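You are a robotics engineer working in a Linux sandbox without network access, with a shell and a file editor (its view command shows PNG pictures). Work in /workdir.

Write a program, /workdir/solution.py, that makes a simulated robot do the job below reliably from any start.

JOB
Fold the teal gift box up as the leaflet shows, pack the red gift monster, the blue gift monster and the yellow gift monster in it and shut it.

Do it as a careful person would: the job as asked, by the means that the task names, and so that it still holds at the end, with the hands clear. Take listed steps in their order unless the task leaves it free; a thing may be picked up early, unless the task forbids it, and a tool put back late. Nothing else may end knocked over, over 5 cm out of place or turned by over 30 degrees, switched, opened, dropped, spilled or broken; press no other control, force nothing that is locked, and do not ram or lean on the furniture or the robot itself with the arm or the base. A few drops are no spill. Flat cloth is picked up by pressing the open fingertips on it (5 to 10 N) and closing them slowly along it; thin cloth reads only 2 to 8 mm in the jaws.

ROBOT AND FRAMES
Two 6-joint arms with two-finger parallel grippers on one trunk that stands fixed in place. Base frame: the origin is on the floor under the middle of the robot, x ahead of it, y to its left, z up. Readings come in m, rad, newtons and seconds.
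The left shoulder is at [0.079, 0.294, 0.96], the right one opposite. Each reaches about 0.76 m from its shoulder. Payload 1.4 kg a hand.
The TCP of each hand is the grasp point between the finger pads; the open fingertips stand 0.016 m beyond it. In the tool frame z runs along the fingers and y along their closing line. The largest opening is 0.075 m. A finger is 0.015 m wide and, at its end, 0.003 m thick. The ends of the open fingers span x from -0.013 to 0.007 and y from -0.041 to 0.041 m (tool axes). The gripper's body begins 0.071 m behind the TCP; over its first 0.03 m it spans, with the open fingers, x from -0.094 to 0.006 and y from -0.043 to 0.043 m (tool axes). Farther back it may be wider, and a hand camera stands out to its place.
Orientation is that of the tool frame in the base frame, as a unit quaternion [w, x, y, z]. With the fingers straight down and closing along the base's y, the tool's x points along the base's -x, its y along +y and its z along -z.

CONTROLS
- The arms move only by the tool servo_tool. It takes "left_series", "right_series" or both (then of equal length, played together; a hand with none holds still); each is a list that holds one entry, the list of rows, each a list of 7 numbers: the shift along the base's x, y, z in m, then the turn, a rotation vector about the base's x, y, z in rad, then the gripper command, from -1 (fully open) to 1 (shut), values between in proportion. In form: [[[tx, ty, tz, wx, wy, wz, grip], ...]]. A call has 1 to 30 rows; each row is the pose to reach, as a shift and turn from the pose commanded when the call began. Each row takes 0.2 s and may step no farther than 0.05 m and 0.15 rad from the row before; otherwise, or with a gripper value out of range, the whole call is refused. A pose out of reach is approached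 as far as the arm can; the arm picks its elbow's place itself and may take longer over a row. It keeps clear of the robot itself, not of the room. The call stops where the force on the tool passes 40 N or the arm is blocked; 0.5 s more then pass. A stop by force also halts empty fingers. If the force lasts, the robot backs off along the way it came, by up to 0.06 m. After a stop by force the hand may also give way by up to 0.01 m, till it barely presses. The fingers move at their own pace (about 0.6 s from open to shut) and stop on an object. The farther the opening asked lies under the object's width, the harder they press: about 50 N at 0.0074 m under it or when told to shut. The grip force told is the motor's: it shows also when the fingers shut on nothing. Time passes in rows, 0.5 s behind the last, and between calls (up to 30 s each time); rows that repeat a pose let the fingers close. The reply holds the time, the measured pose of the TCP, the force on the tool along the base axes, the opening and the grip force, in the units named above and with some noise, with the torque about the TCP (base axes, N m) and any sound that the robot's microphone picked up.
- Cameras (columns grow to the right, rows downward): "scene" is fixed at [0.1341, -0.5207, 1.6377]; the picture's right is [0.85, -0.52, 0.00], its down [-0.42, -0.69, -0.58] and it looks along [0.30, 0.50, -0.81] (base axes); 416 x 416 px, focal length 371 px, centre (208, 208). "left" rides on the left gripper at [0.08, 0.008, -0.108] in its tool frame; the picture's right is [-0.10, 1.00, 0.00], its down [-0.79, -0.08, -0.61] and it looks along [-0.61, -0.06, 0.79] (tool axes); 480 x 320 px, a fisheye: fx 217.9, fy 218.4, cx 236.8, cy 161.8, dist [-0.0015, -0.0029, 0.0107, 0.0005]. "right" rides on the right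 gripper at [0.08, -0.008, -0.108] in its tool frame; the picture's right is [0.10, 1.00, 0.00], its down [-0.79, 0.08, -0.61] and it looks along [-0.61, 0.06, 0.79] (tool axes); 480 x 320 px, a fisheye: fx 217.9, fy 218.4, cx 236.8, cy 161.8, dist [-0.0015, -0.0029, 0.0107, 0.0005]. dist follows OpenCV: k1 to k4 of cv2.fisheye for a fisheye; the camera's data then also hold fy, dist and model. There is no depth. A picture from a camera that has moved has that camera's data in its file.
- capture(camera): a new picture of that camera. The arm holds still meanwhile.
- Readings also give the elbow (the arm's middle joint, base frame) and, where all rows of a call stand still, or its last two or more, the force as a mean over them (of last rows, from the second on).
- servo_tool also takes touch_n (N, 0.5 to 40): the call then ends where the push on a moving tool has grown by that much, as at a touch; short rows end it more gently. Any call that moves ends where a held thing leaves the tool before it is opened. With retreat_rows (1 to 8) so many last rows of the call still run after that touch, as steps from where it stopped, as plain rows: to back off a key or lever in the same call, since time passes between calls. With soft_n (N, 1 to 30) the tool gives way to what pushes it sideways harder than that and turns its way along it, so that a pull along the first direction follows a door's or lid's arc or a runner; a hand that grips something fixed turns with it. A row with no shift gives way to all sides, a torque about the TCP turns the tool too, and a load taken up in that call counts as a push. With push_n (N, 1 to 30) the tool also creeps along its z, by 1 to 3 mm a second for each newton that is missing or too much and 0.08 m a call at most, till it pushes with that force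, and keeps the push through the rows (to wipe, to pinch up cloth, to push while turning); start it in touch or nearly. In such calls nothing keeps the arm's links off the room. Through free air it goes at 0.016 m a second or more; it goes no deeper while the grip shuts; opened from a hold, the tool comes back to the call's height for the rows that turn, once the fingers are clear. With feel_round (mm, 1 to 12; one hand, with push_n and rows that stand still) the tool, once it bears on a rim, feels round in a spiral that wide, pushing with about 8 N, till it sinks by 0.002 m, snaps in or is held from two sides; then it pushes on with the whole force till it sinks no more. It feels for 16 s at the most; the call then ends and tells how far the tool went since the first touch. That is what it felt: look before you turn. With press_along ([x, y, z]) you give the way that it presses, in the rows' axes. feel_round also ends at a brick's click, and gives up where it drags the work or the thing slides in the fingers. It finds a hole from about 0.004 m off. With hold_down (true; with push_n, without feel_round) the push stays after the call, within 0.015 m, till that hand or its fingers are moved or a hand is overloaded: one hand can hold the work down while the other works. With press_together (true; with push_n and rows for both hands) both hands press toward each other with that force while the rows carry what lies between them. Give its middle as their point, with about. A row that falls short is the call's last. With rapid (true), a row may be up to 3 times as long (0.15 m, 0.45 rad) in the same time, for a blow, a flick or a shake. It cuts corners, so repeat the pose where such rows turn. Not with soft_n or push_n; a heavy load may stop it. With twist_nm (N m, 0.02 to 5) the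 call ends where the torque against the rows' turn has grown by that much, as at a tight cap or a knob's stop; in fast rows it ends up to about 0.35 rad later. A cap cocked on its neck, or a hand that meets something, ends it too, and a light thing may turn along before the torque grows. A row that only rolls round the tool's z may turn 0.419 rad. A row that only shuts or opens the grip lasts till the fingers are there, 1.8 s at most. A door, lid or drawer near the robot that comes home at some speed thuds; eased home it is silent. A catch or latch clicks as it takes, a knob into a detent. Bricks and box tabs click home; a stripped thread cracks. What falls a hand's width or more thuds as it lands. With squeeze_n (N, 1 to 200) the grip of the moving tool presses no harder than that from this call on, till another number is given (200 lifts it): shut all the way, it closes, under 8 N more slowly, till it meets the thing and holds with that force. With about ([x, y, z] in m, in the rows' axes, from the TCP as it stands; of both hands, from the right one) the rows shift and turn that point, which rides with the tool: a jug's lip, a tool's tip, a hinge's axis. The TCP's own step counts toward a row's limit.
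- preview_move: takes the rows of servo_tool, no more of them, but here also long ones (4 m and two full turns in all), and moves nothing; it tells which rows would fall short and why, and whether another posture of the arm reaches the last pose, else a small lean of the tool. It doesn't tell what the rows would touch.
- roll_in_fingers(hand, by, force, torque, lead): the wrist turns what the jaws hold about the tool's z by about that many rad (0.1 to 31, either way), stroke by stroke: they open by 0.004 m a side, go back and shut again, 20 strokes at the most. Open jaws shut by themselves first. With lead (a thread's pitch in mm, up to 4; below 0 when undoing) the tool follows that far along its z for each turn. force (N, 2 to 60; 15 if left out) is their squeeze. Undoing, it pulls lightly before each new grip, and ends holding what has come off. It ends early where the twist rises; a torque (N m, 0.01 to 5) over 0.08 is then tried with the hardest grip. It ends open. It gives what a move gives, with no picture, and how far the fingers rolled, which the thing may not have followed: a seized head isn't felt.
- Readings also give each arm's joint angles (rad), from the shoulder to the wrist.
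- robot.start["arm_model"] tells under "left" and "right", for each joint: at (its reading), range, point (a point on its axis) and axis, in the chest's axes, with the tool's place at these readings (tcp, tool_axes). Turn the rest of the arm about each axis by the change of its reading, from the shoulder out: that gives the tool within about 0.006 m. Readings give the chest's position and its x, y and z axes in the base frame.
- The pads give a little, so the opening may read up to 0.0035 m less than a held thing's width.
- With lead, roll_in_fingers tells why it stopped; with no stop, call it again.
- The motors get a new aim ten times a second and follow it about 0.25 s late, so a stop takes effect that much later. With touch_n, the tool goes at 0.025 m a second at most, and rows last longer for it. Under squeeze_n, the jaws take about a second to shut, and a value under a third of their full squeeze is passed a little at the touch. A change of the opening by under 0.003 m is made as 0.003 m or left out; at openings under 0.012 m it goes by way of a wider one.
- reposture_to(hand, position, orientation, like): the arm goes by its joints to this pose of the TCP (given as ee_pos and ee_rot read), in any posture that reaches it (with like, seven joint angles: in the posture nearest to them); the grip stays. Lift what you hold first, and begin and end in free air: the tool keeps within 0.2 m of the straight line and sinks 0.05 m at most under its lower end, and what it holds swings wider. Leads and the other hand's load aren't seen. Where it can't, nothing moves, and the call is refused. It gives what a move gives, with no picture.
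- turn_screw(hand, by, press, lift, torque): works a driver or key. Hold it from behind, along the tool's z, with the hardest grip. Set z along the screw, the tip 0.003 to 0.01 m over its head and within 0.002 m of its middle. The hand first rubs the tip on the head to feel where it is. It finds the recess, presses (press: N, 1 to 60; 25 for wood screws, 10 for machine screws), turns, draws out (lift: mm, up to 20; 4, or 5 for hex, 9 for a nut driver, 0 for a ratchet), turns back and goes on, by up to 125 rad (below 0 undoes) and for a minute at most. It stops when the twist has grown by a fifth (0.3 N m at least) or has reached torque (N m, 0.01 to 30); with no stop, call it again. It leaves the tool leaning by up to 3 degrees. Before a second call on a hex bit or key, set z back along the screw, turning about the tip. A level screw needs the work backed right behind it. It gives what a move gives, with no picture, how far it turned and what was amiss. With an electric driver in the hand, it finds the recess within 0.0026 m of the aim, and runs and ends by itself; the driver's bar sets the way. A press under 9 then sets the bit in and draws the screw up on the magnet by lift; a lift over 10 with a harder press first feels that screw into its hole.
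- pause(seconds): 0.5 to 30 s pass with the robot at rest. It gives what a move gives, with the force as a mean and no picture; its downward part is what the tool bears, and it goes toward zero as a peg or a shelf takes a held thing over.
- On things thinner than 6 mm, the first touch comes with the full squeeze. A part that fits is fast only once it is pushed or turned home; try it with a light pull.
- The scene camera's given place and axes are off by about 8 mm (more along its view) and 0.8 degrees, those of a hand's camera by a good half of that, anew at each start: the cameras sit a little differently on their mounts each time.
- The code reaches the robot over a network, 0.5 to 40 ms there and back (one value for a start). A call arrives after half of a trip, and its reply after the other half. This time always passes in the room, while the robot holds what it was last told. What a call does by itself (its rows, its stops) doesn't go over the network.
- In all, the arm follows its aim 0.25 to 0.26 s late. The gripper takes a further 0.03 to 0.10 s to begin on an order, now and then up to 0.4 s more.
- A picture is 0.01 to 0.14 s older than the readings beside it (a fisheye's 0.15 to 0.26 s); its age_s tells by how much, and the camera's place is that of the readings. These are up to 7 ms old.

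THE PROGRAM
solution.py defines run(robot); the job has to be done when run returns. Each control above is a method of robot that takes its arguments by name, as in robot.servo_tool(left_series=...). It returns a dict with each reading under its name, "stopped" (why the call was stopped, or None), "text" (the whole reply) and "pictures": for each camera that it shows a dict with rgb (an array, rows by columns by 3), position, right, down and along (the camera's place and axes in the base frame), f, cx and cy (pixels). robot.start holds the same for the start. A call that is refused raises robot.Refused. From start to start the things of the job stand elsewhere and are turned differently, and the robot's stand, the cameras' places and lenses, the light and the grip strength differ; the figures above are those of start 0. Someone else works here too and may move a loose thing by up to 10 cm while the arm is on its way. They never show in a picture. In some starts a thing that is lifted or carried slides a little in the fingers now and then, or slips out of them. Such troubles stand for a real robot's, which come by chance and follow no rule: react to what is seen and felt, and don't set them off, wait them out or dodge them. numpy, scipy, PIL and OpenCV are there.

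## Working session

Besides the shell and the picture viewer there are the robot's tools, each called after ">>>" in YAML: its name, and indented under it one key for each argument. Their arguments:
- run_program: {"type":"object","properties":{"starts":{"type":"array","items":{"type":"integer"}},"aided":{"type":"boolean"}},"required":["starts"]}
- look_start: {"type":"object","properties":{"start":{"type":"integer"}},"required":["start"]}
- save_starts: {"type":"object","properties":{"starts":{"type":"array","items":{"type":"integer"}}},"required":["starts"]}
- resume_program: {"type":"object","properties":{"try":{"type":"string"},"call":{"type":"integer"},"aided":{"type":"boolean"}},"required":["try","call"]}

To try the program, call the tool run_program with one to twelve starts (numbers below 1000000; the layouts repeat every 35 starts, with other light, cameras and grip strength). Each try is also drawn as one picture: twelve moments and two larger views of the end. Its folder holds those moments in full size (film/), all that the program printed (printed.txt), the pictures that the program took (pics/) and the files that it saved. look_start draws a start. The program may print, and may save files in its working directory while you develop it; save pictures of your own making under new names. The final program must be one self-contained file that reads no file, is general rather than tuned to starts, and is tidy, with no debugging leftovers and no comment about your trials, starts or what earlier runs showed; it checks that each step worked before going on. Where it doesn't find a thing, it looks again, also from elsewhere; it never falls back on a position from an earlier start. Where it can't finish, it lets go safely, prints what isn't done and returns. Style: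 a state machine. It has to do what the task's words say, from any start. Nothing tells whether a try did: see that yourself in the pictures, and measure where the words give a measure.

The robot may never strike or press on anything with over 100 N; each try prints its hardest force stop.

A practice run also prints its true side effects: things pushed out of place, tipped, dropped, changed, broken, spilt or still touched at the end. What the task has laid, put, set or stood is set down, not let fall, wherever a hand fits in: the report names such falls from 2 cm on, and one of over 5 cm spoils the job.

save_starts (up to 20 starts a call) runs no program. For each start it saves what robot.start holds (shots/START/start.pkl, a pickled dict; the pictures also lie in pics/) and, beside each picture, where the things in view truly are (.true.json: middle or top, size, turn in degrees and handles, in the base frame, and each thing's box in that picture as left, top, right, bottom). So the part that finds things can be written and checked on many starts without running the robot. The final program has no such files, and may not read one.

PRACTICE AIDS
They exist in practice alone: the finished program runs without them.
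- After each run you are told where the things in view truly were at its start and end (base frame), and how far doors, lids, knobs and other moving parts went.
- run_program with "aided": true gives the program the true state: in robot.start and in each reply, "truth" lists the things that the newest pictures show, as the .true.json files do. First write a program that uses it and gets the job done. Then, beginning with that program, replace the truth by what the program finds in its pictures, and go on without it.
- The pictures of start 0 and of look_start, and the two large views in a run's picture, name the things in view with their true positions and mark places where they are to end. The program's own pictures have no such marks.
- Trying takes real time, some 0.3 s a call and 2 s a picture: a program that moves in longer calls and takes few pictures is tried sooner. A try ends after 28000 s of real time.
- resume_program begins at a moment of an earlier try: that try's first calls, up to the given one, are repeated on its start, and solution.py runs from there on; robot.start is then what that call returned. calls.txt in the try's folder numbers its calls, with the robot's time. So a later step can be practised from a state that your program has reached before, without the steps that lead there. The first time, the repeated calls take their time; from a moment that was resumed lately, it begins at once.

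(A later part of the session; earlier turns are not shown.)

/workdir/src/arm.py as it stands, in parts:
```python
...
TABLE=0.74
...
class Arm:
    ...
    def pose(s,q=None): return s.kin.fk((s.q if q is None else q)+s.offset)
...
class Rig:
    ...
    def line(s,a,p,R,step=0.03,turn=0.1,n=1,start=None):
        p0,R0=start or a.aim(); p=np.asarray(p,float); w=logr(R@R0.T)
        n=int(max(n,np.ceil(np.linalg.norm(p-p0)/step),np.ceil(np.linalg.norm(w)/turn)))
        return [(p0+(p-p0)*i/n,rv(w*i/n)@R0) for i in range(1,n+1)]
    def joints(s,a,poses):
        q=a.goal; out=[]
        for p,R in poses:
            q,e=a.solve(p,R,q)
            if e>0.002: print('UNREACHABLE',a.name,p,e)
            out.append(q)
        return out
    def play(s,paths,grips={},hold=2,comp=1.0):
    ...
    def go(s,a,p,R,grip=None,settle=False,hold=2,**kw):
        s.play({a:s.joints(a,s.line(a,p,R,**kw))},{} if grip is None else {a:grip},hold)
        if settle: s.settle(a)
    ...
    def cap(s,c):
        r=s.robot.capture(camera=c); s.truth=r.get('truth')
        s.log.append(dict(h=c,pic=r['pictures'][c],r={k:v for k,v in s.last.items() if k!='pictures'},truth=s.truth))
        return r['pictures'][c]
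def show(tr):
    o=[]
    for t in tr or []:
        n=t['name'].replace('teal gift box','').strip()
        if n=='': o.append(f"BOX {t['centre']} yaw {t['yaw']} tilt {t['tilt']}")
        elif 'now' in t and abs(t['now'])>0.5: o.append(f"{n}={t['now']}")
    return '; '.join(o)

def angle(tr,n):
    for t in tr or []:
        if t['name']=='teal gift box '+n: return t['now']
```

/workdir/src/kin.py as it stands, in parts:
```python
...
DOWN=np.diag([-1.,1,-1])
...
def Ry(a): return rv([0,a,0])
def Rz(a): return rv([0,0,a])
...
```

>>> run_program:
  starts: [13]
  aided: true

```text
start 13: the program ran to its end; ended at 115 s after 68 calls; force stops 0; side effects: gift pack is still touched; picture: runs/008_start13/film.png
truly, at the start (base frame, m): teal gift box middle [0.441, 0.059, 0.741], turned -70.0 degrees; gift monster middle [0.573, -0.158, 0.76], turned -166.0 degrees; teal gift box inside top [0.442, 0.059, 0.743], turned -70.0 degrees; gift monster middle [0.593, -0.237, 0.759], turned -166.0 degrees; gift monster middle [0.613, -0.314, 0.76], turned -166.0 degrees; teal gift box inner wall middle [0.296, 0.005, 0.741], turned to -0.0 degrees (shut 90.0, open 0.0); teal gift box wall top middle [0.322, 0.015, 0.741], turned to -0.0 degrees (shut 90.0, open 0.0); teal gift box left front ear middle [0.308, 0.131, 0.741], turned to -0.0 degrees (shut 90.0, open 0.0); teal gift box front wall middle [0.348, 0.025, 0.741], turned to -0.0 degrees (shut 90.0, open 0.0); teal gift box right front ear middle [0.386, -0.082, 0.741], turned to -0.0 degrees (shut 90.0, open 0.0); teal gift box left side middle [0.401, 0.165, 0.741], turned to 0.0 degrees (shut 90.0, open 0.0); teal gift box right side middle [0.48, -0.048, 0.741], turned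 to 0.0 degrees (shut 90.0, open 0.0); gift tray middle [0.593, -0.236, 0.745], turned -166.0 degrees; teal gift box left back ear middle [0.494, 0.199, 0.741], turned to 0.0 degrees (shut 90.0, open 0.0); teal gift box back wall middle [0.533, 0.093, 0.741], turned to -0.0 degrees (shut 90.0, open 0.0); teal gift box right back ear middle [0.572, -0.014, 0.741], turned to 0.0 degrees (shut 90.0, open 0.0)
truly, at the end (base frame, m): teal gift box middle [0.441, 0.059, 0.741], turned -70.0 degrees; gift monster middle [0.573, -0.158, 0.76], turned -166.0 degrees; teal gift box inside top [0.442, 0.06, 0.743], turned -70.0 degrees; gift monster middle [0.593, -0.237, 0.759], turned -166.0 degrees; teal gift box left side middle [0.401, 0.166, 0.742], turned to 0.5 degrees (shut 90.0, open 0.0); teal gift box right side middle [0.48, -0.047, 0.742], turned to 0.1 degrees (shut 90.0, open 0.0); teal gift box left front ear middle [0.307, 0.131, 0.742], turned to -0.0 degrees (shut 90.0, open 0.0); teal gift box front wall middle [0.348, 0.025, 0.741], turned to 0.0 degrees (shut 90.0, open 0.0); teal gift box back wall middle [0.533, 0.093, 0.741], turned to 0.1 degrees (shut 90.0, open 0.0); teal gift box left back ear middle [0.493, 0.2, 0.742], turned to 0.0 degrees (shut 90.0, open 0.0); teal gift box right back ear middle [0.572, -0.013, 0.742], turned to 0.1 degrees (shut 90.0, open 0.0); teal gift box right front ear middle [0.386, -0.082, 0.742], turned to 0.0 degrees (shut 90.0, open 0.0); teal gift box wall top middle [0.322, 0.016, 0.742], turned to -0.0 degrees (shut 90.0, open 0.0); teal gift box inner wall middle [0.296, 0.006, 0.742], turned to -0.0 degrees (shut 90.0, open 0.0); teal gift box lid middle [0.621, 0.126, 0.742], turned to -0.1 degrees (shut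 90.0, open 0.0); teal gift box right lid wing middle [0.659, 0.03, 0.741], turned to 0.0 degrees (shut 90.0, open 0.0)
truly, parts that move: teal gift box inner wall turns from 90 (shut) to 0 (open) degrees: -0 at the start, -0 to -0 on the way, -0 at the end; teal gift box wall top turns from 90 (shut) to 0 (open) degrees: -0 at the start, -0 to -0 on the way, -0 at the end; teal gift box left front ear turns from 90 (shut) to 0 (open) degrees: -0 at the start, -0 to -0 on the way, -0 at the end; teal gift box front wall turns from 90 (shut) to 0 (open) degrees: -0 at the start, -0 to -0 on the way, 0 at the end; teal gift box right front ear turns from 90 (shut) to 0 (open) degrees: -0 at the start, -0 to -0 on the way, 0 at the end; teal gift box left side turns from 90 (shut) to 0 (open) degrees: 0 at the start, 0 to 1.6 on the way, 0.5 at the end; teal gift box right side turns from 90 (shut) to 0 (open) degrees: 0 at the start, 0 to 0.1 on the way, 0.1 at the end; teal gift box left back ear turns from 90 (shut) to 0 (open) degrees: 0 at the start, 0 to 0 on the way, 0 at the end
 yaw -70.0 tilt 0; left side=1.1
up -127 8 left tip [-134.8   -0.     9. ] eq [-2. -3.  6. 13. 26. -6.] F [-0.4  1.  -1.3] | BOX [0.441, 0.059, 0.741] yaw -70.0 tilt 0; left side=1.1
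up -125 15 left tip [-130.7    2.5   13.2] eq [-4.  3.  5. -3. 24. -3.] F [ 0.2  1.1 -2.7] | BOX [0.441, 0.059, 0.741] yaw -70.0 tilt 0; left side=1.1
up -120 22 left tip [-126.     2.8   21.1] eq [-5.  1.  4. -0. 24. -3.] F [-0.7  1.  -2.6] | BOX [0.441, 0.059, 0.741] yaw -70.0 tilt 0; left side=1.1
BOX [0.441, 0.059, 0.741] yaw -70.0 tilt 0; left side=1.1
fold -112 22 left tip [-112.6   -3.4   19.2] eq [ 2.  5.  6. -3. -2. -1.] F [ 2.8  0.1 -1.5] | BOX [0.441, 0.059, 0.741] yaw -70.0 tilt 0; left side=1.1
back left tip [-125.6   -3.3    4.2] eq [  8.  12.   3. -12.  -4.   6.] F [ 0.3 -1.5  1.5] | BOX [0.441, 0.059, 0.741] yaw -70.0 tilt 0; left side=0.7
BOX [0.441, 0.059, 0.741] yaw -70.0 tilt 0; left side=0.6
BOX [0.441, 0.059, 0.741] yaw -70.0 tilt 0; left side=0.6
fold -100 28 left tip [-102.6   -0.4   26. ] eq [-7.  4.  4. -1. -5. -1.] F [ 0.8  1.1 -0.6] | BOX [0.441, 0.059, 0.741] yaw -70.0 tilt 0; left side=0.6
back left tip [-127.3   -3.3    5.5] eq [ 3.  9.  1. -1. -6.  3.] F [-0.5 -0.6  1.3] | BOX [0.441, 0.059, 0.741] yaw -70.0 tilt 0; left side=0.6
BOX [0.441, 0.059, 0.741] yaw -70.0 tilt 0; left side=0.6
BOX [0.441, 0.059, 0.741] yaw -70.0 tilt 0; left side=0.6
fold -88 30 left tip [-89.9  -1.3  26.6] eq [-4. 10.  0.  1. -5. -3.] F [ 0.1  1.  -2.3] | BOX [0.441, 0.059, 0.741] yaw -70.0 tilt 0; left side=0.6
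back left tip [-127.    -4.3    6.6] eq [ 7. -0. 10. -7. -1.  6.] F [ 0.8 -0.8  1.6] | BOX [0.441, 0.059, 0.741] yaw -70.0 tilt 0; left side=0.6
BOX [0.441, 0.059, 0.741] yaw -70.0 tilt 0
BOX [0.441, 0.059, 0.741] yaw -70.0 tilt 0
fold -72 28 left tip [-74.1   0.3  26.3] eq [-5.  4.  1.  0. -0. -2.] F [-3.6  0.9  0.9] | BOX [0.441, 0.059, 0.741] yaw -70.0 tilt 0
back left tip [-126.6   -3.1    6.4] eq [ 7.  5.  1.  0. -2. -1.] F [ 3.3 -0.1 -1.6] | BOX [0.441, 0.059, 0.741] yaw -70.0 tilt 0
BOX [0.441, 0.059, 0.741] yaw -70.0 tilt 0
BOX [0.441, 0.059, 0.741] yaw -70.0 tilt 0
fold -60 20 left tip [-62.3   0.9  17.7] eq [-7.  7. -1.  1. -5. -6.] F [-2.6  0.6 -0.3] | BOX [0.441, 0.059, 0.741] yaw -70.0 tilt 0
back left tip [-128.4   -3.6    6.5] eq [ 1.  2.  8. -3. -6. -1.] F [ 2.9  0.  -1.1] | BOX [0.441, 0.059, 0.741] yaw -70.0 tilt 0
BOX [0.441, 0.059, 0.741] yaw -70.0 tilt 0
BOX [0.441, 0.059, 0.741] yaw -70.0 tilt 0
BOX [0.441, 0.059, 0.741] yaw -70.0 tilt 0
```

```bash
cd /workdir; sed 's/BOX .*tilt 0//' runs/008*/printed.txt
```

```text
a right tip [41.7 -1.9 73.9] eq [ -3.  33. -41.  26.  -0.  -0.] F [-3.3 -1.8  0.6] | 
b right tip [42.  -5.2 12.9] eq [-3.  9. 14.  1. -2. -3.] F [ 0.3 -0.5  0.5] | 
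c right tip [41.   0.9 22.8] eq [ -3. -10.  10.  -4.  -2.  -3.] F [ 0.3 -0.1 -1. ] | 
c right tip [39.3 -1.2 18.2] eq [ 1.  9. -9.  7. -2. -3.] F [-6.4 -3.3  0.6] | 
d right tip [39.5 -2.3  3.2] eq [ 1. -0.  1.  7. -2. -3.] F [-0.5 -1.   3.6] | 
press 4 right tip [39.1 -2.8  2. ] eq [ 2.  5. -4. 10. -2. -3.] F [-3.1 -3.8  8.2] | 
press 8 right tip [39.8 -2.1  1.7] eq [ 1.  5. -4.  8. -0. -3.] F [ 1.3 -1.5 11.6] | 
press 12 right tip [39.9 -3.1  0.1] eq [ -6.   5.  11.  -4. -23.  -5.] F [ 4.4 -1.  18.7] | 
press 16 right tip [39.9 -3.1  0.1] eq [ -6.   5.  11.  -4. -23.  -5.] F [ 0.8 -2.  20.9] | 
a left tip [-153.2   -2.9   46.3] eq [-5.  8.  7.  1. -3. -6.] F [0.1 0.1 0.8] | 
a left tip [-150.9   -1.3    7.9] eq [-3. 10. -5.  7. -5. -2.] F [0.2 0.7 0.7] | 
b left tip [-151.    -1.6    9. ] eq [ 0.  1.  4. -0.  2.  3.] F [-0.4  0.4 -1.9] | 
down left tip [-149.    -1.2   -0.3] eq [-0. -6.  2.  8.  2.  1.] F [-2.9  2.8  6.9] | 
in left tip [-142.2   -2.5   -0.2] eq [-10.  -9.   1.  47.  38.  -5.] F [-2.3  3.9  3.7] | 
up -128 3 left tip [-140.6   -2.8    1.4] eq [-6.  0.  3. 33. 38. -2.] F [-1.2  3.6 -2.9] | 
up -127 8 left tip [-140.2   -2.2    3.2] eq [-9. 10.  2. 26. 38. -4.] F [-0.5  2.9 -1.4] | ; left side=1.4
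up -125 15 left tip [-129.3    1.1   14.1] eq [ 1.  3. -5. 12. 27.  3.] F [-0.7  0.3 -1.2] | ; left side=1.2
up -120 22 left tip [-125.6    1.5   20.2] eq [-3.  2.  1.  5. 25. -1.] F [ 0.5  1.3 -1.9] | ; left side=1.2
; left side=1.2
a left tip [-150.7   -0.8   49.8] eq [-2.  1. -0.  4. -2.  0.] F [-1.5  1.2 -2.2] | ; left side=1.2
a left tip [-153.8   -4.7    7.3] eq [ 0.  1. 14. -1.  4.  2.] F [-0.3  0.2  0.8] | ; left side=1.2
b left tip [-149.1    0.4    9.6] eq [ 0.  1. -1. -3. -2. -1.] F [-1.7  0.4  0.9] | ; left side=1.2
down left tip [-149.     0.4   -0.3] eq [-4. -3. -2.  8. -3. -4.] F [0.3 1.7 4.3] | ; left side=1.2
in left tip [-143.3   -1.2   -0.6] eq [-14.  -4.   5.  35.  33. -10.] F [-3.9  2.8  2.8] | ; left side=1.2
up -128 3 left tip [-140.3   -2.5    1. ] eq [-8.  4.  7. 22. 28. -6.] F [-0.4  1.9 -1.9] | ; left side=1.3
up -127 8 left tip [-139.9   -2.1    1.8] eq [-10.  13.  11.   8.  27.  -8.] F [ 0.2  2.9 -2.1] | ; left side=1.6
up -125 15 left tip [-132.3    1.1   13.7] eq [-6. -1.  9.  1. 21. -7.] F [ 0.5  0.7 -2.7] | ; left side=1.1
up -120 22 left tip [-127.3    2.6   19.3] eq [-9.  4.  6. -1. 20. -7.] F [ 0.5  0.3 -1.4] | ; left side=1.1
; left side=1.1
a left tip [-152.1   -1.4   50.1] eq [-4. -4.  7.  2. -5. -2.] F [-0.8  0.3 -2. ] | ; left side=1.1
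a left tip [-154.3   -2.5    5.8] eq [-4.  8.  9. -3.  0. -4.] F [0.4 0.5 0.9] | ; left side=1.1
b left tip [-150.     1.9    9.9] eq [-2.  4. -8.  4.  0. -4.] F [ 0.  -0.2 -1.8] | ; left side=1.1
down left tip [-148.4    3.2    1.6] eq [-6. -6. -8.  9. -2. -6.] F [-3.   2.8  5.6] | ; left side=1.1
in left tip [-146.6    1.8    6.6] eq [-21. -19.   6.  48.  37. -19.] F [-2.7  5.2  5.4] | ; left side=1.1
up -128 3 left tip [-137.2   -1.6    7.2] eq [ -2. -10.   6.  27.  26.  -7.] F [-0.2  0.1 -1.3] | ; left side=1.1
up -127 8 left tip [-134.8   -0.     9. ] eq [-2. -3.  6. 13. 26. -6.] F [-0.4  1.  -1.3] | ; left side=1.1
up -125 15 left tip [-130.7    2.5   13.2] eq [-4.  3.  5. -3. 24. -3.] F [ 0.2  1.1 -2.7] | ; left side=1.1
up -120 22 left tip [-126.     2.8   21.1] eq [-5.  1.  4. -0. 24. -3.] F [-0.7  1.  -2.6] | ; left side=1.1
; left side=1.1
fold -112 22 left tip [-112.6   -3.4   19.2] eq [ 2.  5.  6. -3. -2. -1.] F [ 2.8  0.1 -1.5] | ; left side=1.1
back left tip [-125.6   -3.3    4.2] eq [  8.  12.   3. -12.  -4.   6.] F [ 0.3 -1.5  1.5] | ; left side=0.7
; left side=0.6
; left side=0.6
fold -100 28 left tip [-102.6   -0.4   26. ] eq [-7.  4.  4. -1. -5. -1.] F [ 0.8  1.1 -0.6] | ; left side=0.6
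back left tip [-127.3   -3.3    5.5] eq [ 3.  9.  1. -1. -6.  3.] F [-0.5 -0.6  1.3] | ; left side=0.6
; left side=0.6
; left side=0.6
fold -88 30 left tip [-89.9  -1.3  26.6] eq [-4. 10.  0.  1. -5. -3.] F [ 0.1  1.  -2.3] | ; left side=0.6
back left tip [-127.    -4.3    6.6] eq [ 7. -0. 10. -7. -1.  6.] F [ 0.8 -0.8  1.6] | ; left side=0.6


fold -72 28 left tip [-74.1   0.3  26.3] eq [-5.  4.  1.  0. -0. -2.] F [-3.6  0.9  0.9] | 
back left tip [-126.6   -3.1    6.4] eq [ 7.  5.  1.  0. -2. -1.] F [ 3.3 -0.1 -1.6] | 


fold -60 20 left tip [-62.3   0.9  17.7] eq [-7.  7. -1.  1. -5. -6.] F [-2.6  0.6 -0.3] | 
back left tip [-128.4   -3.6    6.5] eq [ 1.  2.  8. -3. -6. -1.] F [ 2.9  0.  -1.1] | 
```

```bash
cd /workdir; cat > src/exp3.py <<'E'
import os,time
def variant():
    for i in range(20):
        try: os.close(os.open(f'/tmp/variant_{i}',os.O_CREAT|os.O_EXCL)); return i
        except FileExistsError: pass
def run(robot):
    v=variant(); print('variant',v,os.getcwd(),time.ctime())
    tilt,F=[(0.35,8),(0.15,8),(0.5,8),(0.35,14)][v%4]
    g=Rig(robot); L,R=g.L,g.R
    L.offset=np.array([-11.4,10.9,-1.6,4.2,2.1,-11.])*1e-3
    R.offset=np.array([-21.9,13.9,-5.9,12.2,-31.7,14.2])*1e-3
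    o=np.array([0.441,0.059,TABLE-0.004]); B=Rz(np.radians(-70))
    W=lambda x,y,z: o+B@np.array([x,y,z])/1000
    D=B@Rz(np.pi/2)@DOWN   # tool x towards the box's front, tool y towards its left
    def tip(a,pt,Rr,local): return pt-Rr@np.array(local)
    def rep(tag,a,local=(0,0,0.016)):
        p,Rr=a.pose(); t=B.T@(p+Rr@np.array(local)-o)*1e3
        print(tag,a.name,'tip',t.round(1),'eq',((a.q-a.goal)*1e3).round(),'F',a.force,'|',show(g.last.get('truth')))
    Rh=B@Ry(0.45)@B.T@D
    low=(-0.003,0.0395,0.016)
    Rs=B@Ry(-tilt)@B.T@D
    g.play({L:g.joints(L,g.line(L,tip(L,W(-150,0,50),Rs,low),Rs)),R:g.joints(R,g.line(R,tip(R,W(40,0,40),Rh,(0,0,0.016)),Rh))},{R:1},hold=0)
    g.go(R,tip(R,W(40,0,3),Rh,(0,0,0.016)),Rh,1,step=0.01,hold=0)
    R.push=np.array([0,0,-16]); g.play({R:[]}); rep(f'press',R)
    g.go(L,tip(L,W(-148,0,-2),Rs,low),Rs,step=0.012); rep(f'down',L,low)
    g.go(L,tip(L,W(-138,0,-2),Rs,low),Rs,n=2,hold=0); rep(f'in',L,low)
    L.push=B@[F,0,0]; g.play({L:[]}); rep('push',L,low)
    for x,z in ((-138,3),(-138,8),(-137,15),(-135,22)):
        g.go(L,tip(L,W(x,0,z),Rs,low),Rs); rep(f'up {x} {z}',L,low)
        if (angle(g.last['truth'],'left side') or 0)>10: break
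    L.push=np.zeros(3)
    g.cap('left'); print(show(g.truth))
    if (angle(g.truth,'left side') or 0)>5:
      Rs=B@Ry(-0.6)@B.T@D
      for x,z in ((-112,22),(-100,28),(-88,30),(-72,28),(-60,20)):
        g.go(L,tip(L,W(x,0,z),Rs,low),Rs,step=0.008); rep(f'fold {x} {z}',L,low)
        g.go(L,tip(L,W(-128,0,10),Rs,low),Rs,step=0.015); rep(f'back',L,low)
        r=robot.pause(seconds=1); print(show(r.get('truth')))
      r=robot.pause(seconds=10); print(show(r.get('truth')))
      g.cap('right')
    print(time.ctime())
    pickle.dump(g.log,open('log.pkl','wb'))
E
rm -f /tmp/variant_*; cat src/kin.py src/arm.py src/exp3.py > solution.py
```

```text
(no output)
```

>>> run_program:
  starts: [13,13,13,13]
  aided: true

```text
start 13: the program ran to its end; ended at 14 s after 11 calls; force stops 0; side effects: gift pack is still touched; picture: runs/009_start13/film.png
truly, at the start (base frame, m): teal gift box middle [0.441, 0.059, 0.741], turned -70.0 degrees; gift monster middle [0.573, -0.158, 0.76], turned -166.0 degrees; teal gift box inside top [0.442, 0.059, 0.743], turned -70.0 degrees; gift monster middle [0.593, -0.237, 0.759], turned -166.0 degrees; gift monster middle [0.613, -0.314, 0.76], turned -166.0 degrees; teal gift box inner wall middle [0.296, 0.005, 0.741], turned to -0.0 degrees (shut 90.0, open 0.0); teal gift box wall top middle [0.322, 0.015, 0.741], turned to -0.0 degrees (shut 90.0, open 0.0); teal gift box left front ear middle [0.308, 0.131, 0.741], turned to -0.0 degrees (shut 90.0, open 0.0); teal gift box front wall middle [0.348, 0.025, 0.741], turned to -0.0 degrees (shut 90.0, open 0.0); teal gift box right front ear middle [0.386, -0.082, 0.741], turned to -0.0 degrees (shut 90.0, open 0.0); teal gift box left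 side middle [0.401, 0.165, 0.741], turned to 0.0 degrees (shut 90.0, open 0.0); teal gift box right side middle [0.48, -0.048, 0.741], turned to 0.0 degrees (shut 90.0, open 0.0); gift tray middle [0.593, -0.236, 0.745], turned -166.0 degrees; teal gift box left back ear middle [0.494, 0.199, 0.741], turned to 0.0 degrees (shut 90.0, open 0.0); teal gift box back wall middle [0.533, 0.093, 0.741], turned to -0.0 degrees (shut 90.0, open 0.0); teal gift box right back ear middle [0.572, -0.014, 0.741], turned to 0.0 degrees (shut 90.0, open 0.0)
truly, at the end (base frame, m): teal gift box middle [0.441, 0.059, 0.741], turned -70.0 degrees; gift monster middle [0.573, -0.158, 0.76], turned -166.0 degrees; teal gift box inside top [0.442, 0.059, 0.743], turned -70.0 degrees; gift monster middle [0.593, -0.237, 0.759], turned -166.0 degrees; gift monster middle [0.613, -0.314, 0.76], turned -166.0 degrees; teal gift box right side middle [0.48, -0.048, 0.741], turned to 0.1 degrees (shut 90.0, open 0.0); teal gift box left side middle [0.401, 0.166, 0.742], turned to 0.3 degrees (shut 90.0, open 0.0); teal gift box front wall middle [0.348, 0.025, 0.742], turned to 0.0 degrees (shut 90.0, open 0.0); teal gift box back wall middle [0.533, 0.093, 0.741], turned to 0.1 degrees (shut 90.0, open 0.0); teal gift box left back ear middle [0.494, 0.199, 0.742], turned to 0.1 degrees (shut 90.0, open 0.0); teal gift box right front ear middle [0.386, -0.082, 0.742], turned to 0.0 degrees (shut 90.0, open 0.0); teal gift box right back ear middle [0.572, -0.014, 0.741], turned to 0.0 degrees (shut 90.0, open 0.0); teal gift box left front ear middle [0.308, 0.131, 0.742], turned to 0.0 degrees (shut 90.0, open 0.0); teal gift box wall top middle [0.322, 0.015, 0.742], turned to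 -0.0 degrees (shut 90.0, open 0.0); teal gift box inner wall middle [0.296, 0.006, 0.742], turned to -0.0 degrees (shut 90.0, open 0.0); teal gift box left lid wing middle [0.588, 0.223, 0.742], turned to -0.0 degrees (shut 90.0, open 0.0)
truly, parts that move: teal gift box inner wall turns from 90 (shut) to 0 (open) degrees: -0 at the start, -0 to -0 on the way, -0 at the end; teal gift box wall top turns from 90 (shut) to 0 (open) degrees: -0 at the start, -0 to -0 on the way, -0 at the end; teal gift box left front ear turns from 90 (shut) to 0 (open) degrees: -0 at the start, -0 to -0 on the way, 0 at the end; teal gift box front wall turns from 90 (shut) to 0 (open) degrees: -0 at the start, -0 to -0 on the way, 0 at the end; teal gift box right front ear turns from 90 (shut) to 0 (open) degrees: -0 at the start, -0 to -0 on the way, 0 at the end; teal gift box left side turns from 90 (shut) to 0 (open) degrees: 0 at the start, 0 to 1.9 on the way, 0.3 at the end; teal gift box right side turns from 90 (shut) to 0 (open) degrees: 0 at the start, 0 to 0.1 on the way, 0.1 at the end; teal gift box left back ear turns from 90 (shut) to 0 (open) degrees: 0 at the start, 0 to 0.1 on the way, 0.1 at the end
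variant 0 /workdir/runs/009_start13 Sat Dec 26 09:18:28 2026
press right tip [42.5 -6.  -0.2] eq [-13.   7.  13.   8. -32.  -7.] F [-1.6 -4.3 20.3] | BOX [0.441, 0.059, 0.741] yaw -70.0 tilt 0
down left tip [-150.2   -4.2   -0.4] eq [ 1. -4. -0. 22. -0. -2.] F [1.3 1.7 7.6] | BOX [0.441, 0.059, 0.741] yaw -70.0 tilt 0
in left tip [-149.3   -4.7   -0.2] eq [-16.  -7.   3.  42.   9.  -5.] F [-4.   3.3  4.8] | BOX [0.441, 0.059, 0.741] yaw -70.0 tilt 0
push left tip [-138.4   -2.2    0.7] eq [  0.  -2. -10.  26.  -1.  11.] F [-7.1  9.5  5.3] | BOX [0.441, 0.059, 0.741] yaw -70.0 tilt 0
up -138 3 left tip [-138.3   -2.2    2.4] eq [ 0.  7. -7. 14. -1. 11.] F [-3.2  6.8 -1.8] | BOX [0.441, 0.059, 0.741] yaw -70.0 tilt 0
up -138 8 left tip [-138.6   -2.2    4. ] eq [ 0. 15. -4.  2.  0. 11.] F [-1.9  7.  -2.6] | BOX [0.441, 0.059, 0.741] yaw -70.0 tilt 0; left side=1.9
up -137 15 left tip [-104.3    8.    26.1] eq [ 26.  -7. -23. -61. -69.  33.] F [ 0.2  0.2 -1.8] | BOX [0.441, 0.059, 0.741] yaw -70.0 tilt 0
up -135 22 left tip [-101.2   12.    30.6] eq [ 22.   0. -22. -85. -72.  30.] F [-0.7  0.8 -2.7] | BOX [0.441, 0.059, 0.741] yaw -70.0 tilt 0
BOX [0.441, 0.059, 0.741] yaw -70.0 tilt 0
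Sat Dec 26 09:18:55 2026
```

```bash
cd /workdir; ls runs; ls /tmp/variant*; sed 's/BOX .*tilt 0//' runs/009*/printed.txt
```

```text
003_start26
004_start25
005_start11
005_start13
006_start13
007_start13
008_start13
009_start13
/tmp/variant_0
variant 0 /workdir/runs/009_start13 Sat Dec 26 09:18:28 2026
press right tip [42.5 -6.  -0.2] eq [-13.   7.  13.   8. -32.  -7.] F [-1.6 -4.3 20.3] | 
down left tip [-150.2   -4.2   -0.4] eq [ 1. -4. -0. 22. -0. -2.] F [1.3 1.7 7.6] | 
in left tip [-149.3   -4.7   -0.2] eq [-16.  -7.   3.  42.   9.  -5.] F [-4.   3.3  4.8] | 
push left tip [-138.4   -2.2    0.7] eq [  0.  -2. -10.  26.  -1.  11.] F [-7.1  9.5  5.3] | 
up -138 3 left tip [-138.3   -2.2    2.4] eq [ 0.  7. -7. 14. -1. 11.] F [-3.2  6.8 -1.8] | 
up -138 8 left tip [-138.6   -2.2    4. ] eq [ 0. 15. -4.  2.  0. 11.] F [-1.9  7.  -2.6] | ; left side=1.9
up -137 15 left tip [-104.3    8.    26.1] eq [ 26.  -7. -23. -61. -69.  33.] F [ 0.2  0.2 -1.8] | 
up -135 22 left tip [-101.2   12.    30.6] eq [ 22.   0. -22. -85. -72.  30.] F [-0.7  0.8 -2.7] | 

Sat Dec 26 09:18:55 2026
```

```bash
cd /workdir; ls; ls runs; cat src/kin.py; cat src/arm.py; cat src/exp3.py
```

```text
dev.py
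pics
runs
sheet.py
shots
solution.py
src
start0
tmp
003_start26
004_start25
005_start11
005_start13
006_start13
007_start13
008_start13
009_start13
import numpy as np
from scipy.spatial.transform import Rotation as Rot
np.set_printoptions(precision=4,suppress=True,linewidth=200)
DOWN=np.diag([-1.,1,-1])
def rv(w): return Rot.from_rotvec(w).as_matrix()
def logr(R): return Rot.from_matrix(R).as_rotvec()
def Rx(a): return rv([a,0,0])
def Ry(a): return rv([0,a,0])
def Rz(a): return rv([0,0,a])
def quat(q): return Rot.from_quat([q[1],q[2],q[3],q[0]]).as_matrix()
IDX=[0,1,3,4,5,6]
class Kin:
    def __init__(s,m,chest):
        s.P=np.array(m['point'])[IDX]+np.array(chest); A=np.array(m['axis'])[IDX]; s.A=A/np.linalg.norm(A,axis=1)[:,None]
        s.q0=np.array(m['at'])[IDX]; s.tcp=np.array(m['tcp'])+np.array(chest); s.T=Rot.from_matrix(np.array(m['tool_axes']).T).as_matrix()
        s.lim=np.array(m['range'])[IDX]
        s.K=[np.array([[0,-a[2],a[1]],[a[2],0,-a[0]],[-a[1],a[0],0]]) for a in s.A]
        s.K2=[k@k for k in s.K]
    def chain(s,q):
        R=np.eye(3); t=np.zeros(3); P=np.empty((6,3)); A=np.empty((6,3))
        for i in range(6):
            P[i]=R@s.P[i]+t; A[i]=R@s.A[i]
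            d=q[i]-s.q0[i]
            R=R@(np.eye(3)+np.sin(d)*s.K[i]+(1-np.cos(d))*s.K2[i])
            t=P[i]-R@s.P[i]
        return R@s.tcp+t,R@s.T,P,A
    def fk(s,q): return s.chain(q)[:2]
    def jac(s,q):
        p,R,P,A=s.chain(q)
        return np.vstack([np.cross(A,p-P).T,A.T])
    def ik(s,p,R,q,margin=0.0,it=60):
        q=np.array(q,float)
        for _ in range(it):
            pp,RR,P,A=s.chain(q)
            e=np.r_[p-pp,0.2*logr(R@RR.T)]
            if e@e<1e-11: break
            J=np.vstack([np.cross(A,pp-P).T,0.2*A.T])
            dq=np.linalg.solve(J.T@J+(1e-6+0.05*e@e)*np.eye(6),J.T@e)
            dq*=min(1,0.4/np.abs(dq).max())
            q=np.clip(q+dq,s.lim[:,0]+margin,s.lim[:,1]-margin)
        return q,np.linalg.norm(e)
import pickle
TABLE=0.74
STIFF=np.array([80,80,80,10,10,10.])
class Arm:
    def __init__(s,name,start):
        s.name=name; s.side=1 if name=='left' else -1
        s.kin=Kin(start['arm_model'][name],start['chest position'])
        s.offset=np.zeros(6); s.read(start)
        s.cmd=(np.array(start[name+'_ee_pos']),quat(start[name+'_ee_rot']))
        s.qc=s.q.copy(); s.goal=s.q.copy(); s.way=np.zeros(6); s.trim=np.zeros(6); s.push=np.zeros(3)
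        s.grip=1-2*min(s.opening/0.075,1)
    def read(s,r):
        s.q=np.array(r[s.name+'_joint angles'])[IDX]; s.opening=r[s.name+'_opening']
        s.force=np.array(r[s.name+'_wrist_force'])
    def pose(s,q=None): return s.kin.fk((s.q if q is None else q)+s.offset)
    def aim(s): return s.pose(s.goal)
    def solve(s,p,R,q=None):
        q=(s.goal if q is None else q)
        qq,e=s.kin.ik(np.asarray(p,float),R,q+s.offset)
        return qq-s.offset,e
    def drag(s,q):
        p,R,P,A=s.kin.chain(q)
        r=lambda x:np.hypot(*(x-P[0])[:2])-0.02
        load=9.8*(0.75*r(P[2])+0.75*r(P[3])+0.9*r(P[4])+0.7*r(P[5]+0.05*R[:,2])-0.25*r(P[2])*0)
        return np.array([0.004,0.003*load,0.019,0.019,0.015,0.014])
class Rig:
    def __init__(s,robot):
        s.robot=robot; s.last=robot.start; s.log=[]
        s.L=Arm('left',robot.start); s.R=Arm('right',robot.start)
    def line(s,a,p,R,step=0.03,turn=0.1,n=1,start=None):
        p0,R0=start or a.aim(); p=np.asarray(p,float); w=logr(R@R0.T)
        n=int(max(n,np.ceil(np.linalg.norm(p-p0)/step),np.ceil(np.linalg.norm(w)/turn)))
        return [(p0+(p-p0)*i/n,rv(w*i/n)@R0) for i in range(1,n+1)]
    def joints(s,a,poses):
        q=a.goal; out=[]
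        for p,R in poses:
            q,e=a.solve(p,R,q)
            if e>0.002: print('UNREACHABLE',a.name,p,e)
            out.append(q)
        return out
    def play(s,paths,grips={},hold=2,comp=1.0):
        n=max(len(v) for v in paths.values()); cmds={}
        for a,qs in paths.items():
            qs=list(qs) or [a.goal]; qs+=[qs[-1]]*(n-len(qs)); out=[]
            for q in qs:
                d=q-a.goal; a.way=np.clip(a.way+d/0.003,-1,1); a.trim*=np.exp(-np.abs(d)/0.1); a.goal=q
                out.append(np.clip(q+comp*a.way*a.drag(q)+a.trim+a.kin.jac(q)[:3].T@a.push/STIFF,a.kin.lim[:,0]+0.01,a.kin.lim[:,1]-0.01))
            cmds[a]=out
        for a,g in grips.items(): a.grip=g
        return s.send(cmds,hold)
    def send(s,cmds,hold):
        arms=list(cmds); rows={a:[] for a in arms}; prev={a:(a.qc,*a.cmd) for a in arms}
        for i in range(len(cmds[arms[0]])):
            k=1
            while True:
                seg={a:[a.kin.fk(prev[a][0]+(cmds[a][i]-prev[a][0])*j/k) for j in range(1,k+1)] for a in arms}
                if all(np.linalg.norm(u[0]-v[0])<0.047 and np.linalg.norm(logr(u[1]@v[1].T))<0.143 for a in arms for u,v in zip([prev[a][1:]]+seg[a],seg[a])): break
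                k+=1
            for a in arms: rows[a]+=seg[a]; prev[a]=(cmds[a][i],*seg[a][-1])
        for a in arms: rows[a]+=[rows[a][-1]]*hold
        for i in range(0,len(rows[arms[0]]),30):
            args={a.name+'_series':[[[*map(float,np.r_[p-a.cmd[0],logr(R@a.cmd[1].T)]),float(a.grip)] for p,R in rows[a][i:i+30]]] for a in arms}
            r=s.robot.servo_tool(**args); s.last=r
            for a in arms: a.cmd=rows[a][i:i+30][-1]
            s.L.read(r); s.R.read(r)
            odd={k:r[k] for k in r if ' hand ' in k or 'sound' in k or 'heard' in k}
            if r['stopped'] or odd: print('ODD',r['stopped'],odd)
        for a in arms: a.qc=cmds[a][-1]
        s.log.append(dict(kind='move',**{a.name:dict(cmds=np.array(cmds[a]),goal=a.goal.copy(),q=a.q.copy(),F=a.force,T=r[a.name+'_wrist_torque'],way=a.way.copy(),push=a.push.copy()) for a in arms}))
        s.ncall=getattr(s,'ncall',0)+1
        return r
    def settle(s,*arms,tol=0.0012,tries=2):
        for _ in range(tries):
            todo={}
            for a in arms:
                e=a.goal-a.q; J=a.kin.jac(a.q)[:3]
                if np.linalg.norm(J@e)<tol: continue
                big=(np.abs(e)*np.linalg.norm(J,axis=0)>0.0005)
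                way=np.where(big,np.sign(e),a.way)
                a.trim=np.where(big,np.where(way*a.way>0.5,a.trim+0.8*e,0.3*a.trim),a.trim); a.way=way
                todo[a]=[a.goal]
            if not todo: return
            s.play(todo,hold=2)
    def go(s,a,p,R,grip=None,settle=False,hold=2,**kw):
        s.play({a:s.joints(a,s.line(a,p,R,**kw))},{} if grip is None else {a:grip},hold)
        if settle: s.settle(a)
    def err(s,a):
        p,R=a.pose(); g,G=a.aim(); return (p-g)*1e3
    def cap(s,c):
        r=s.robot.capture(camera=c); s.truth=r.get('truth')
        s.log.append(dict(h=c,pic=r['pictures'][c],r={k:v for k,v in s.last.items() if k!='pictures'},truth=s.truth))
        return r['pictures'][c]
def show(tr):
    o=[]
    for t in tr or []:
        n=t['name'].replace('teal gift box','').strip()
        if n=='': o.append(f"BOX {t['centre']} yaw {t['yaw']} tilt {t['tilt']}")
        elif 'now' in t and abs(t['now'])>0.5: o.append(f"{n}={t['now']}")
    return '; '.join(o)

def angle(tr,n):
    for t in tr or []:
        if t['name']=='teal gift box '+n: return t['now']
import os,time
def variant():
    for i in range(20):
        try: os.close(os.open(f'/tmp/variant_{i}',os.O_CREAT|os.O_EXCL)); return i
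        except FileExistsError: pass
def run(robot):
    v=variant(); print('variant',v,os.getcwd(),time.ctime())
    tilt,F=[(0.35,8),(0.15,8),(0.5,8),(0.35,14)][v%4]
    g=Rig(robot); L,R=g.L,g.R
    L.offset=np.array([-11.4,10.9,-1.6,4.2,2.1,-11.])*1e-3
    R.offset=np.array([-21.9,13.9,-5.9,12.2,-31.7,14.2])*1e-3
    o=np.array([0.441,0.059,TABLE-0.004]); B=Rz(np.radians(-70))
    W=lambda x,y,z: o+B@np.array([x,y,z])/1000
    D=B@Rz(np.pi/2)@DOWN   # tool x towards the box's front, tool y towards its left
    def tip(a,pt,Rr,local): return pt-Rr@np.array(local)
    def rep(tag,a,local=(0,0,0.016)):
        p,Rr=a.pose(); t=B.T@(p+Rr@np.array(local)-o)*1e3
        print(tag,a.name,'tip',t.round(1),'eq',((a.q-a.goal)*1e3).round(),'F',a.force,'|',show(g.last.get('truth')))
    Rh=B@Ry(0.45)@B.T@D
    low=(-0.003,0.0395,0.016)
    Rs=B@Ry(-tilt)@B.T@D
    g.play({L:g.joints(L,g.line(L,tip(L,W(-150,0,50),Rs,low),Rs)),R:g.joints(R,g.line(R,tip(R,W(40,0,40),Rh,(0,0,0.016)),Rh))},{R:1},hold=0)
    g.go(R,tip(R,W(40,0,3),Rh,(0,0,0.016)),Rh,1,step=0.01,hold=0)
    R.push=np.array([0,0,-16]); g.play({R:[]}); rep(f'press',R)
    g.go(L,tip(L,W(-148,0,-2),Rs,low),Rs,step=0.012); rep(f'down',L,low)
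    g.go(L,tip(L,W(-138,0,-2),Rs,low),Rs,n=2,hold=0); rep(f'in',L,low)
    L.push=B@[F,0,0]; g.play({L:[]}); rep('push',L,low)
    for x,z in ((-138,3),(-138,8),(-137,15),(-135,22)):
        g.go(L,tip(L,W(x,0,z),Rs,low),Rs); rep(f'up {x} {z}',L,low)
        if (angle(g.last['truth'],'left side') or 0)>10: break
    L.push=np.zeros(3)
    g.cap('left'); print(show(g.truth))
    if (angle(g.truth,'left side') or 0)>5:
      Rs=B@Ry(-0.6)@B.T@D
      for x,z in ((-112,22),(-100,28),(-88,30),(-72,28),(-60,20)):
        g.go(L,tip(L,W(x,0,z),Rs,low),Rs,step=0.008); rep(f'fold {x} {z}',L,low)
        g.go(L,tip(L,W(-128,0,10),Rs,low),Rs,step=0.015); rep(f'back',L,low)
        r=robot.pause(seconds=1); print(show(r.get('truth')))
      r=robot.pause(seconds=10); print(show(r.get('truth')))
      g.cap('right')
    print(time.ctime())
    pickle.dump(g.log,open('log.pkl','wb'))
```

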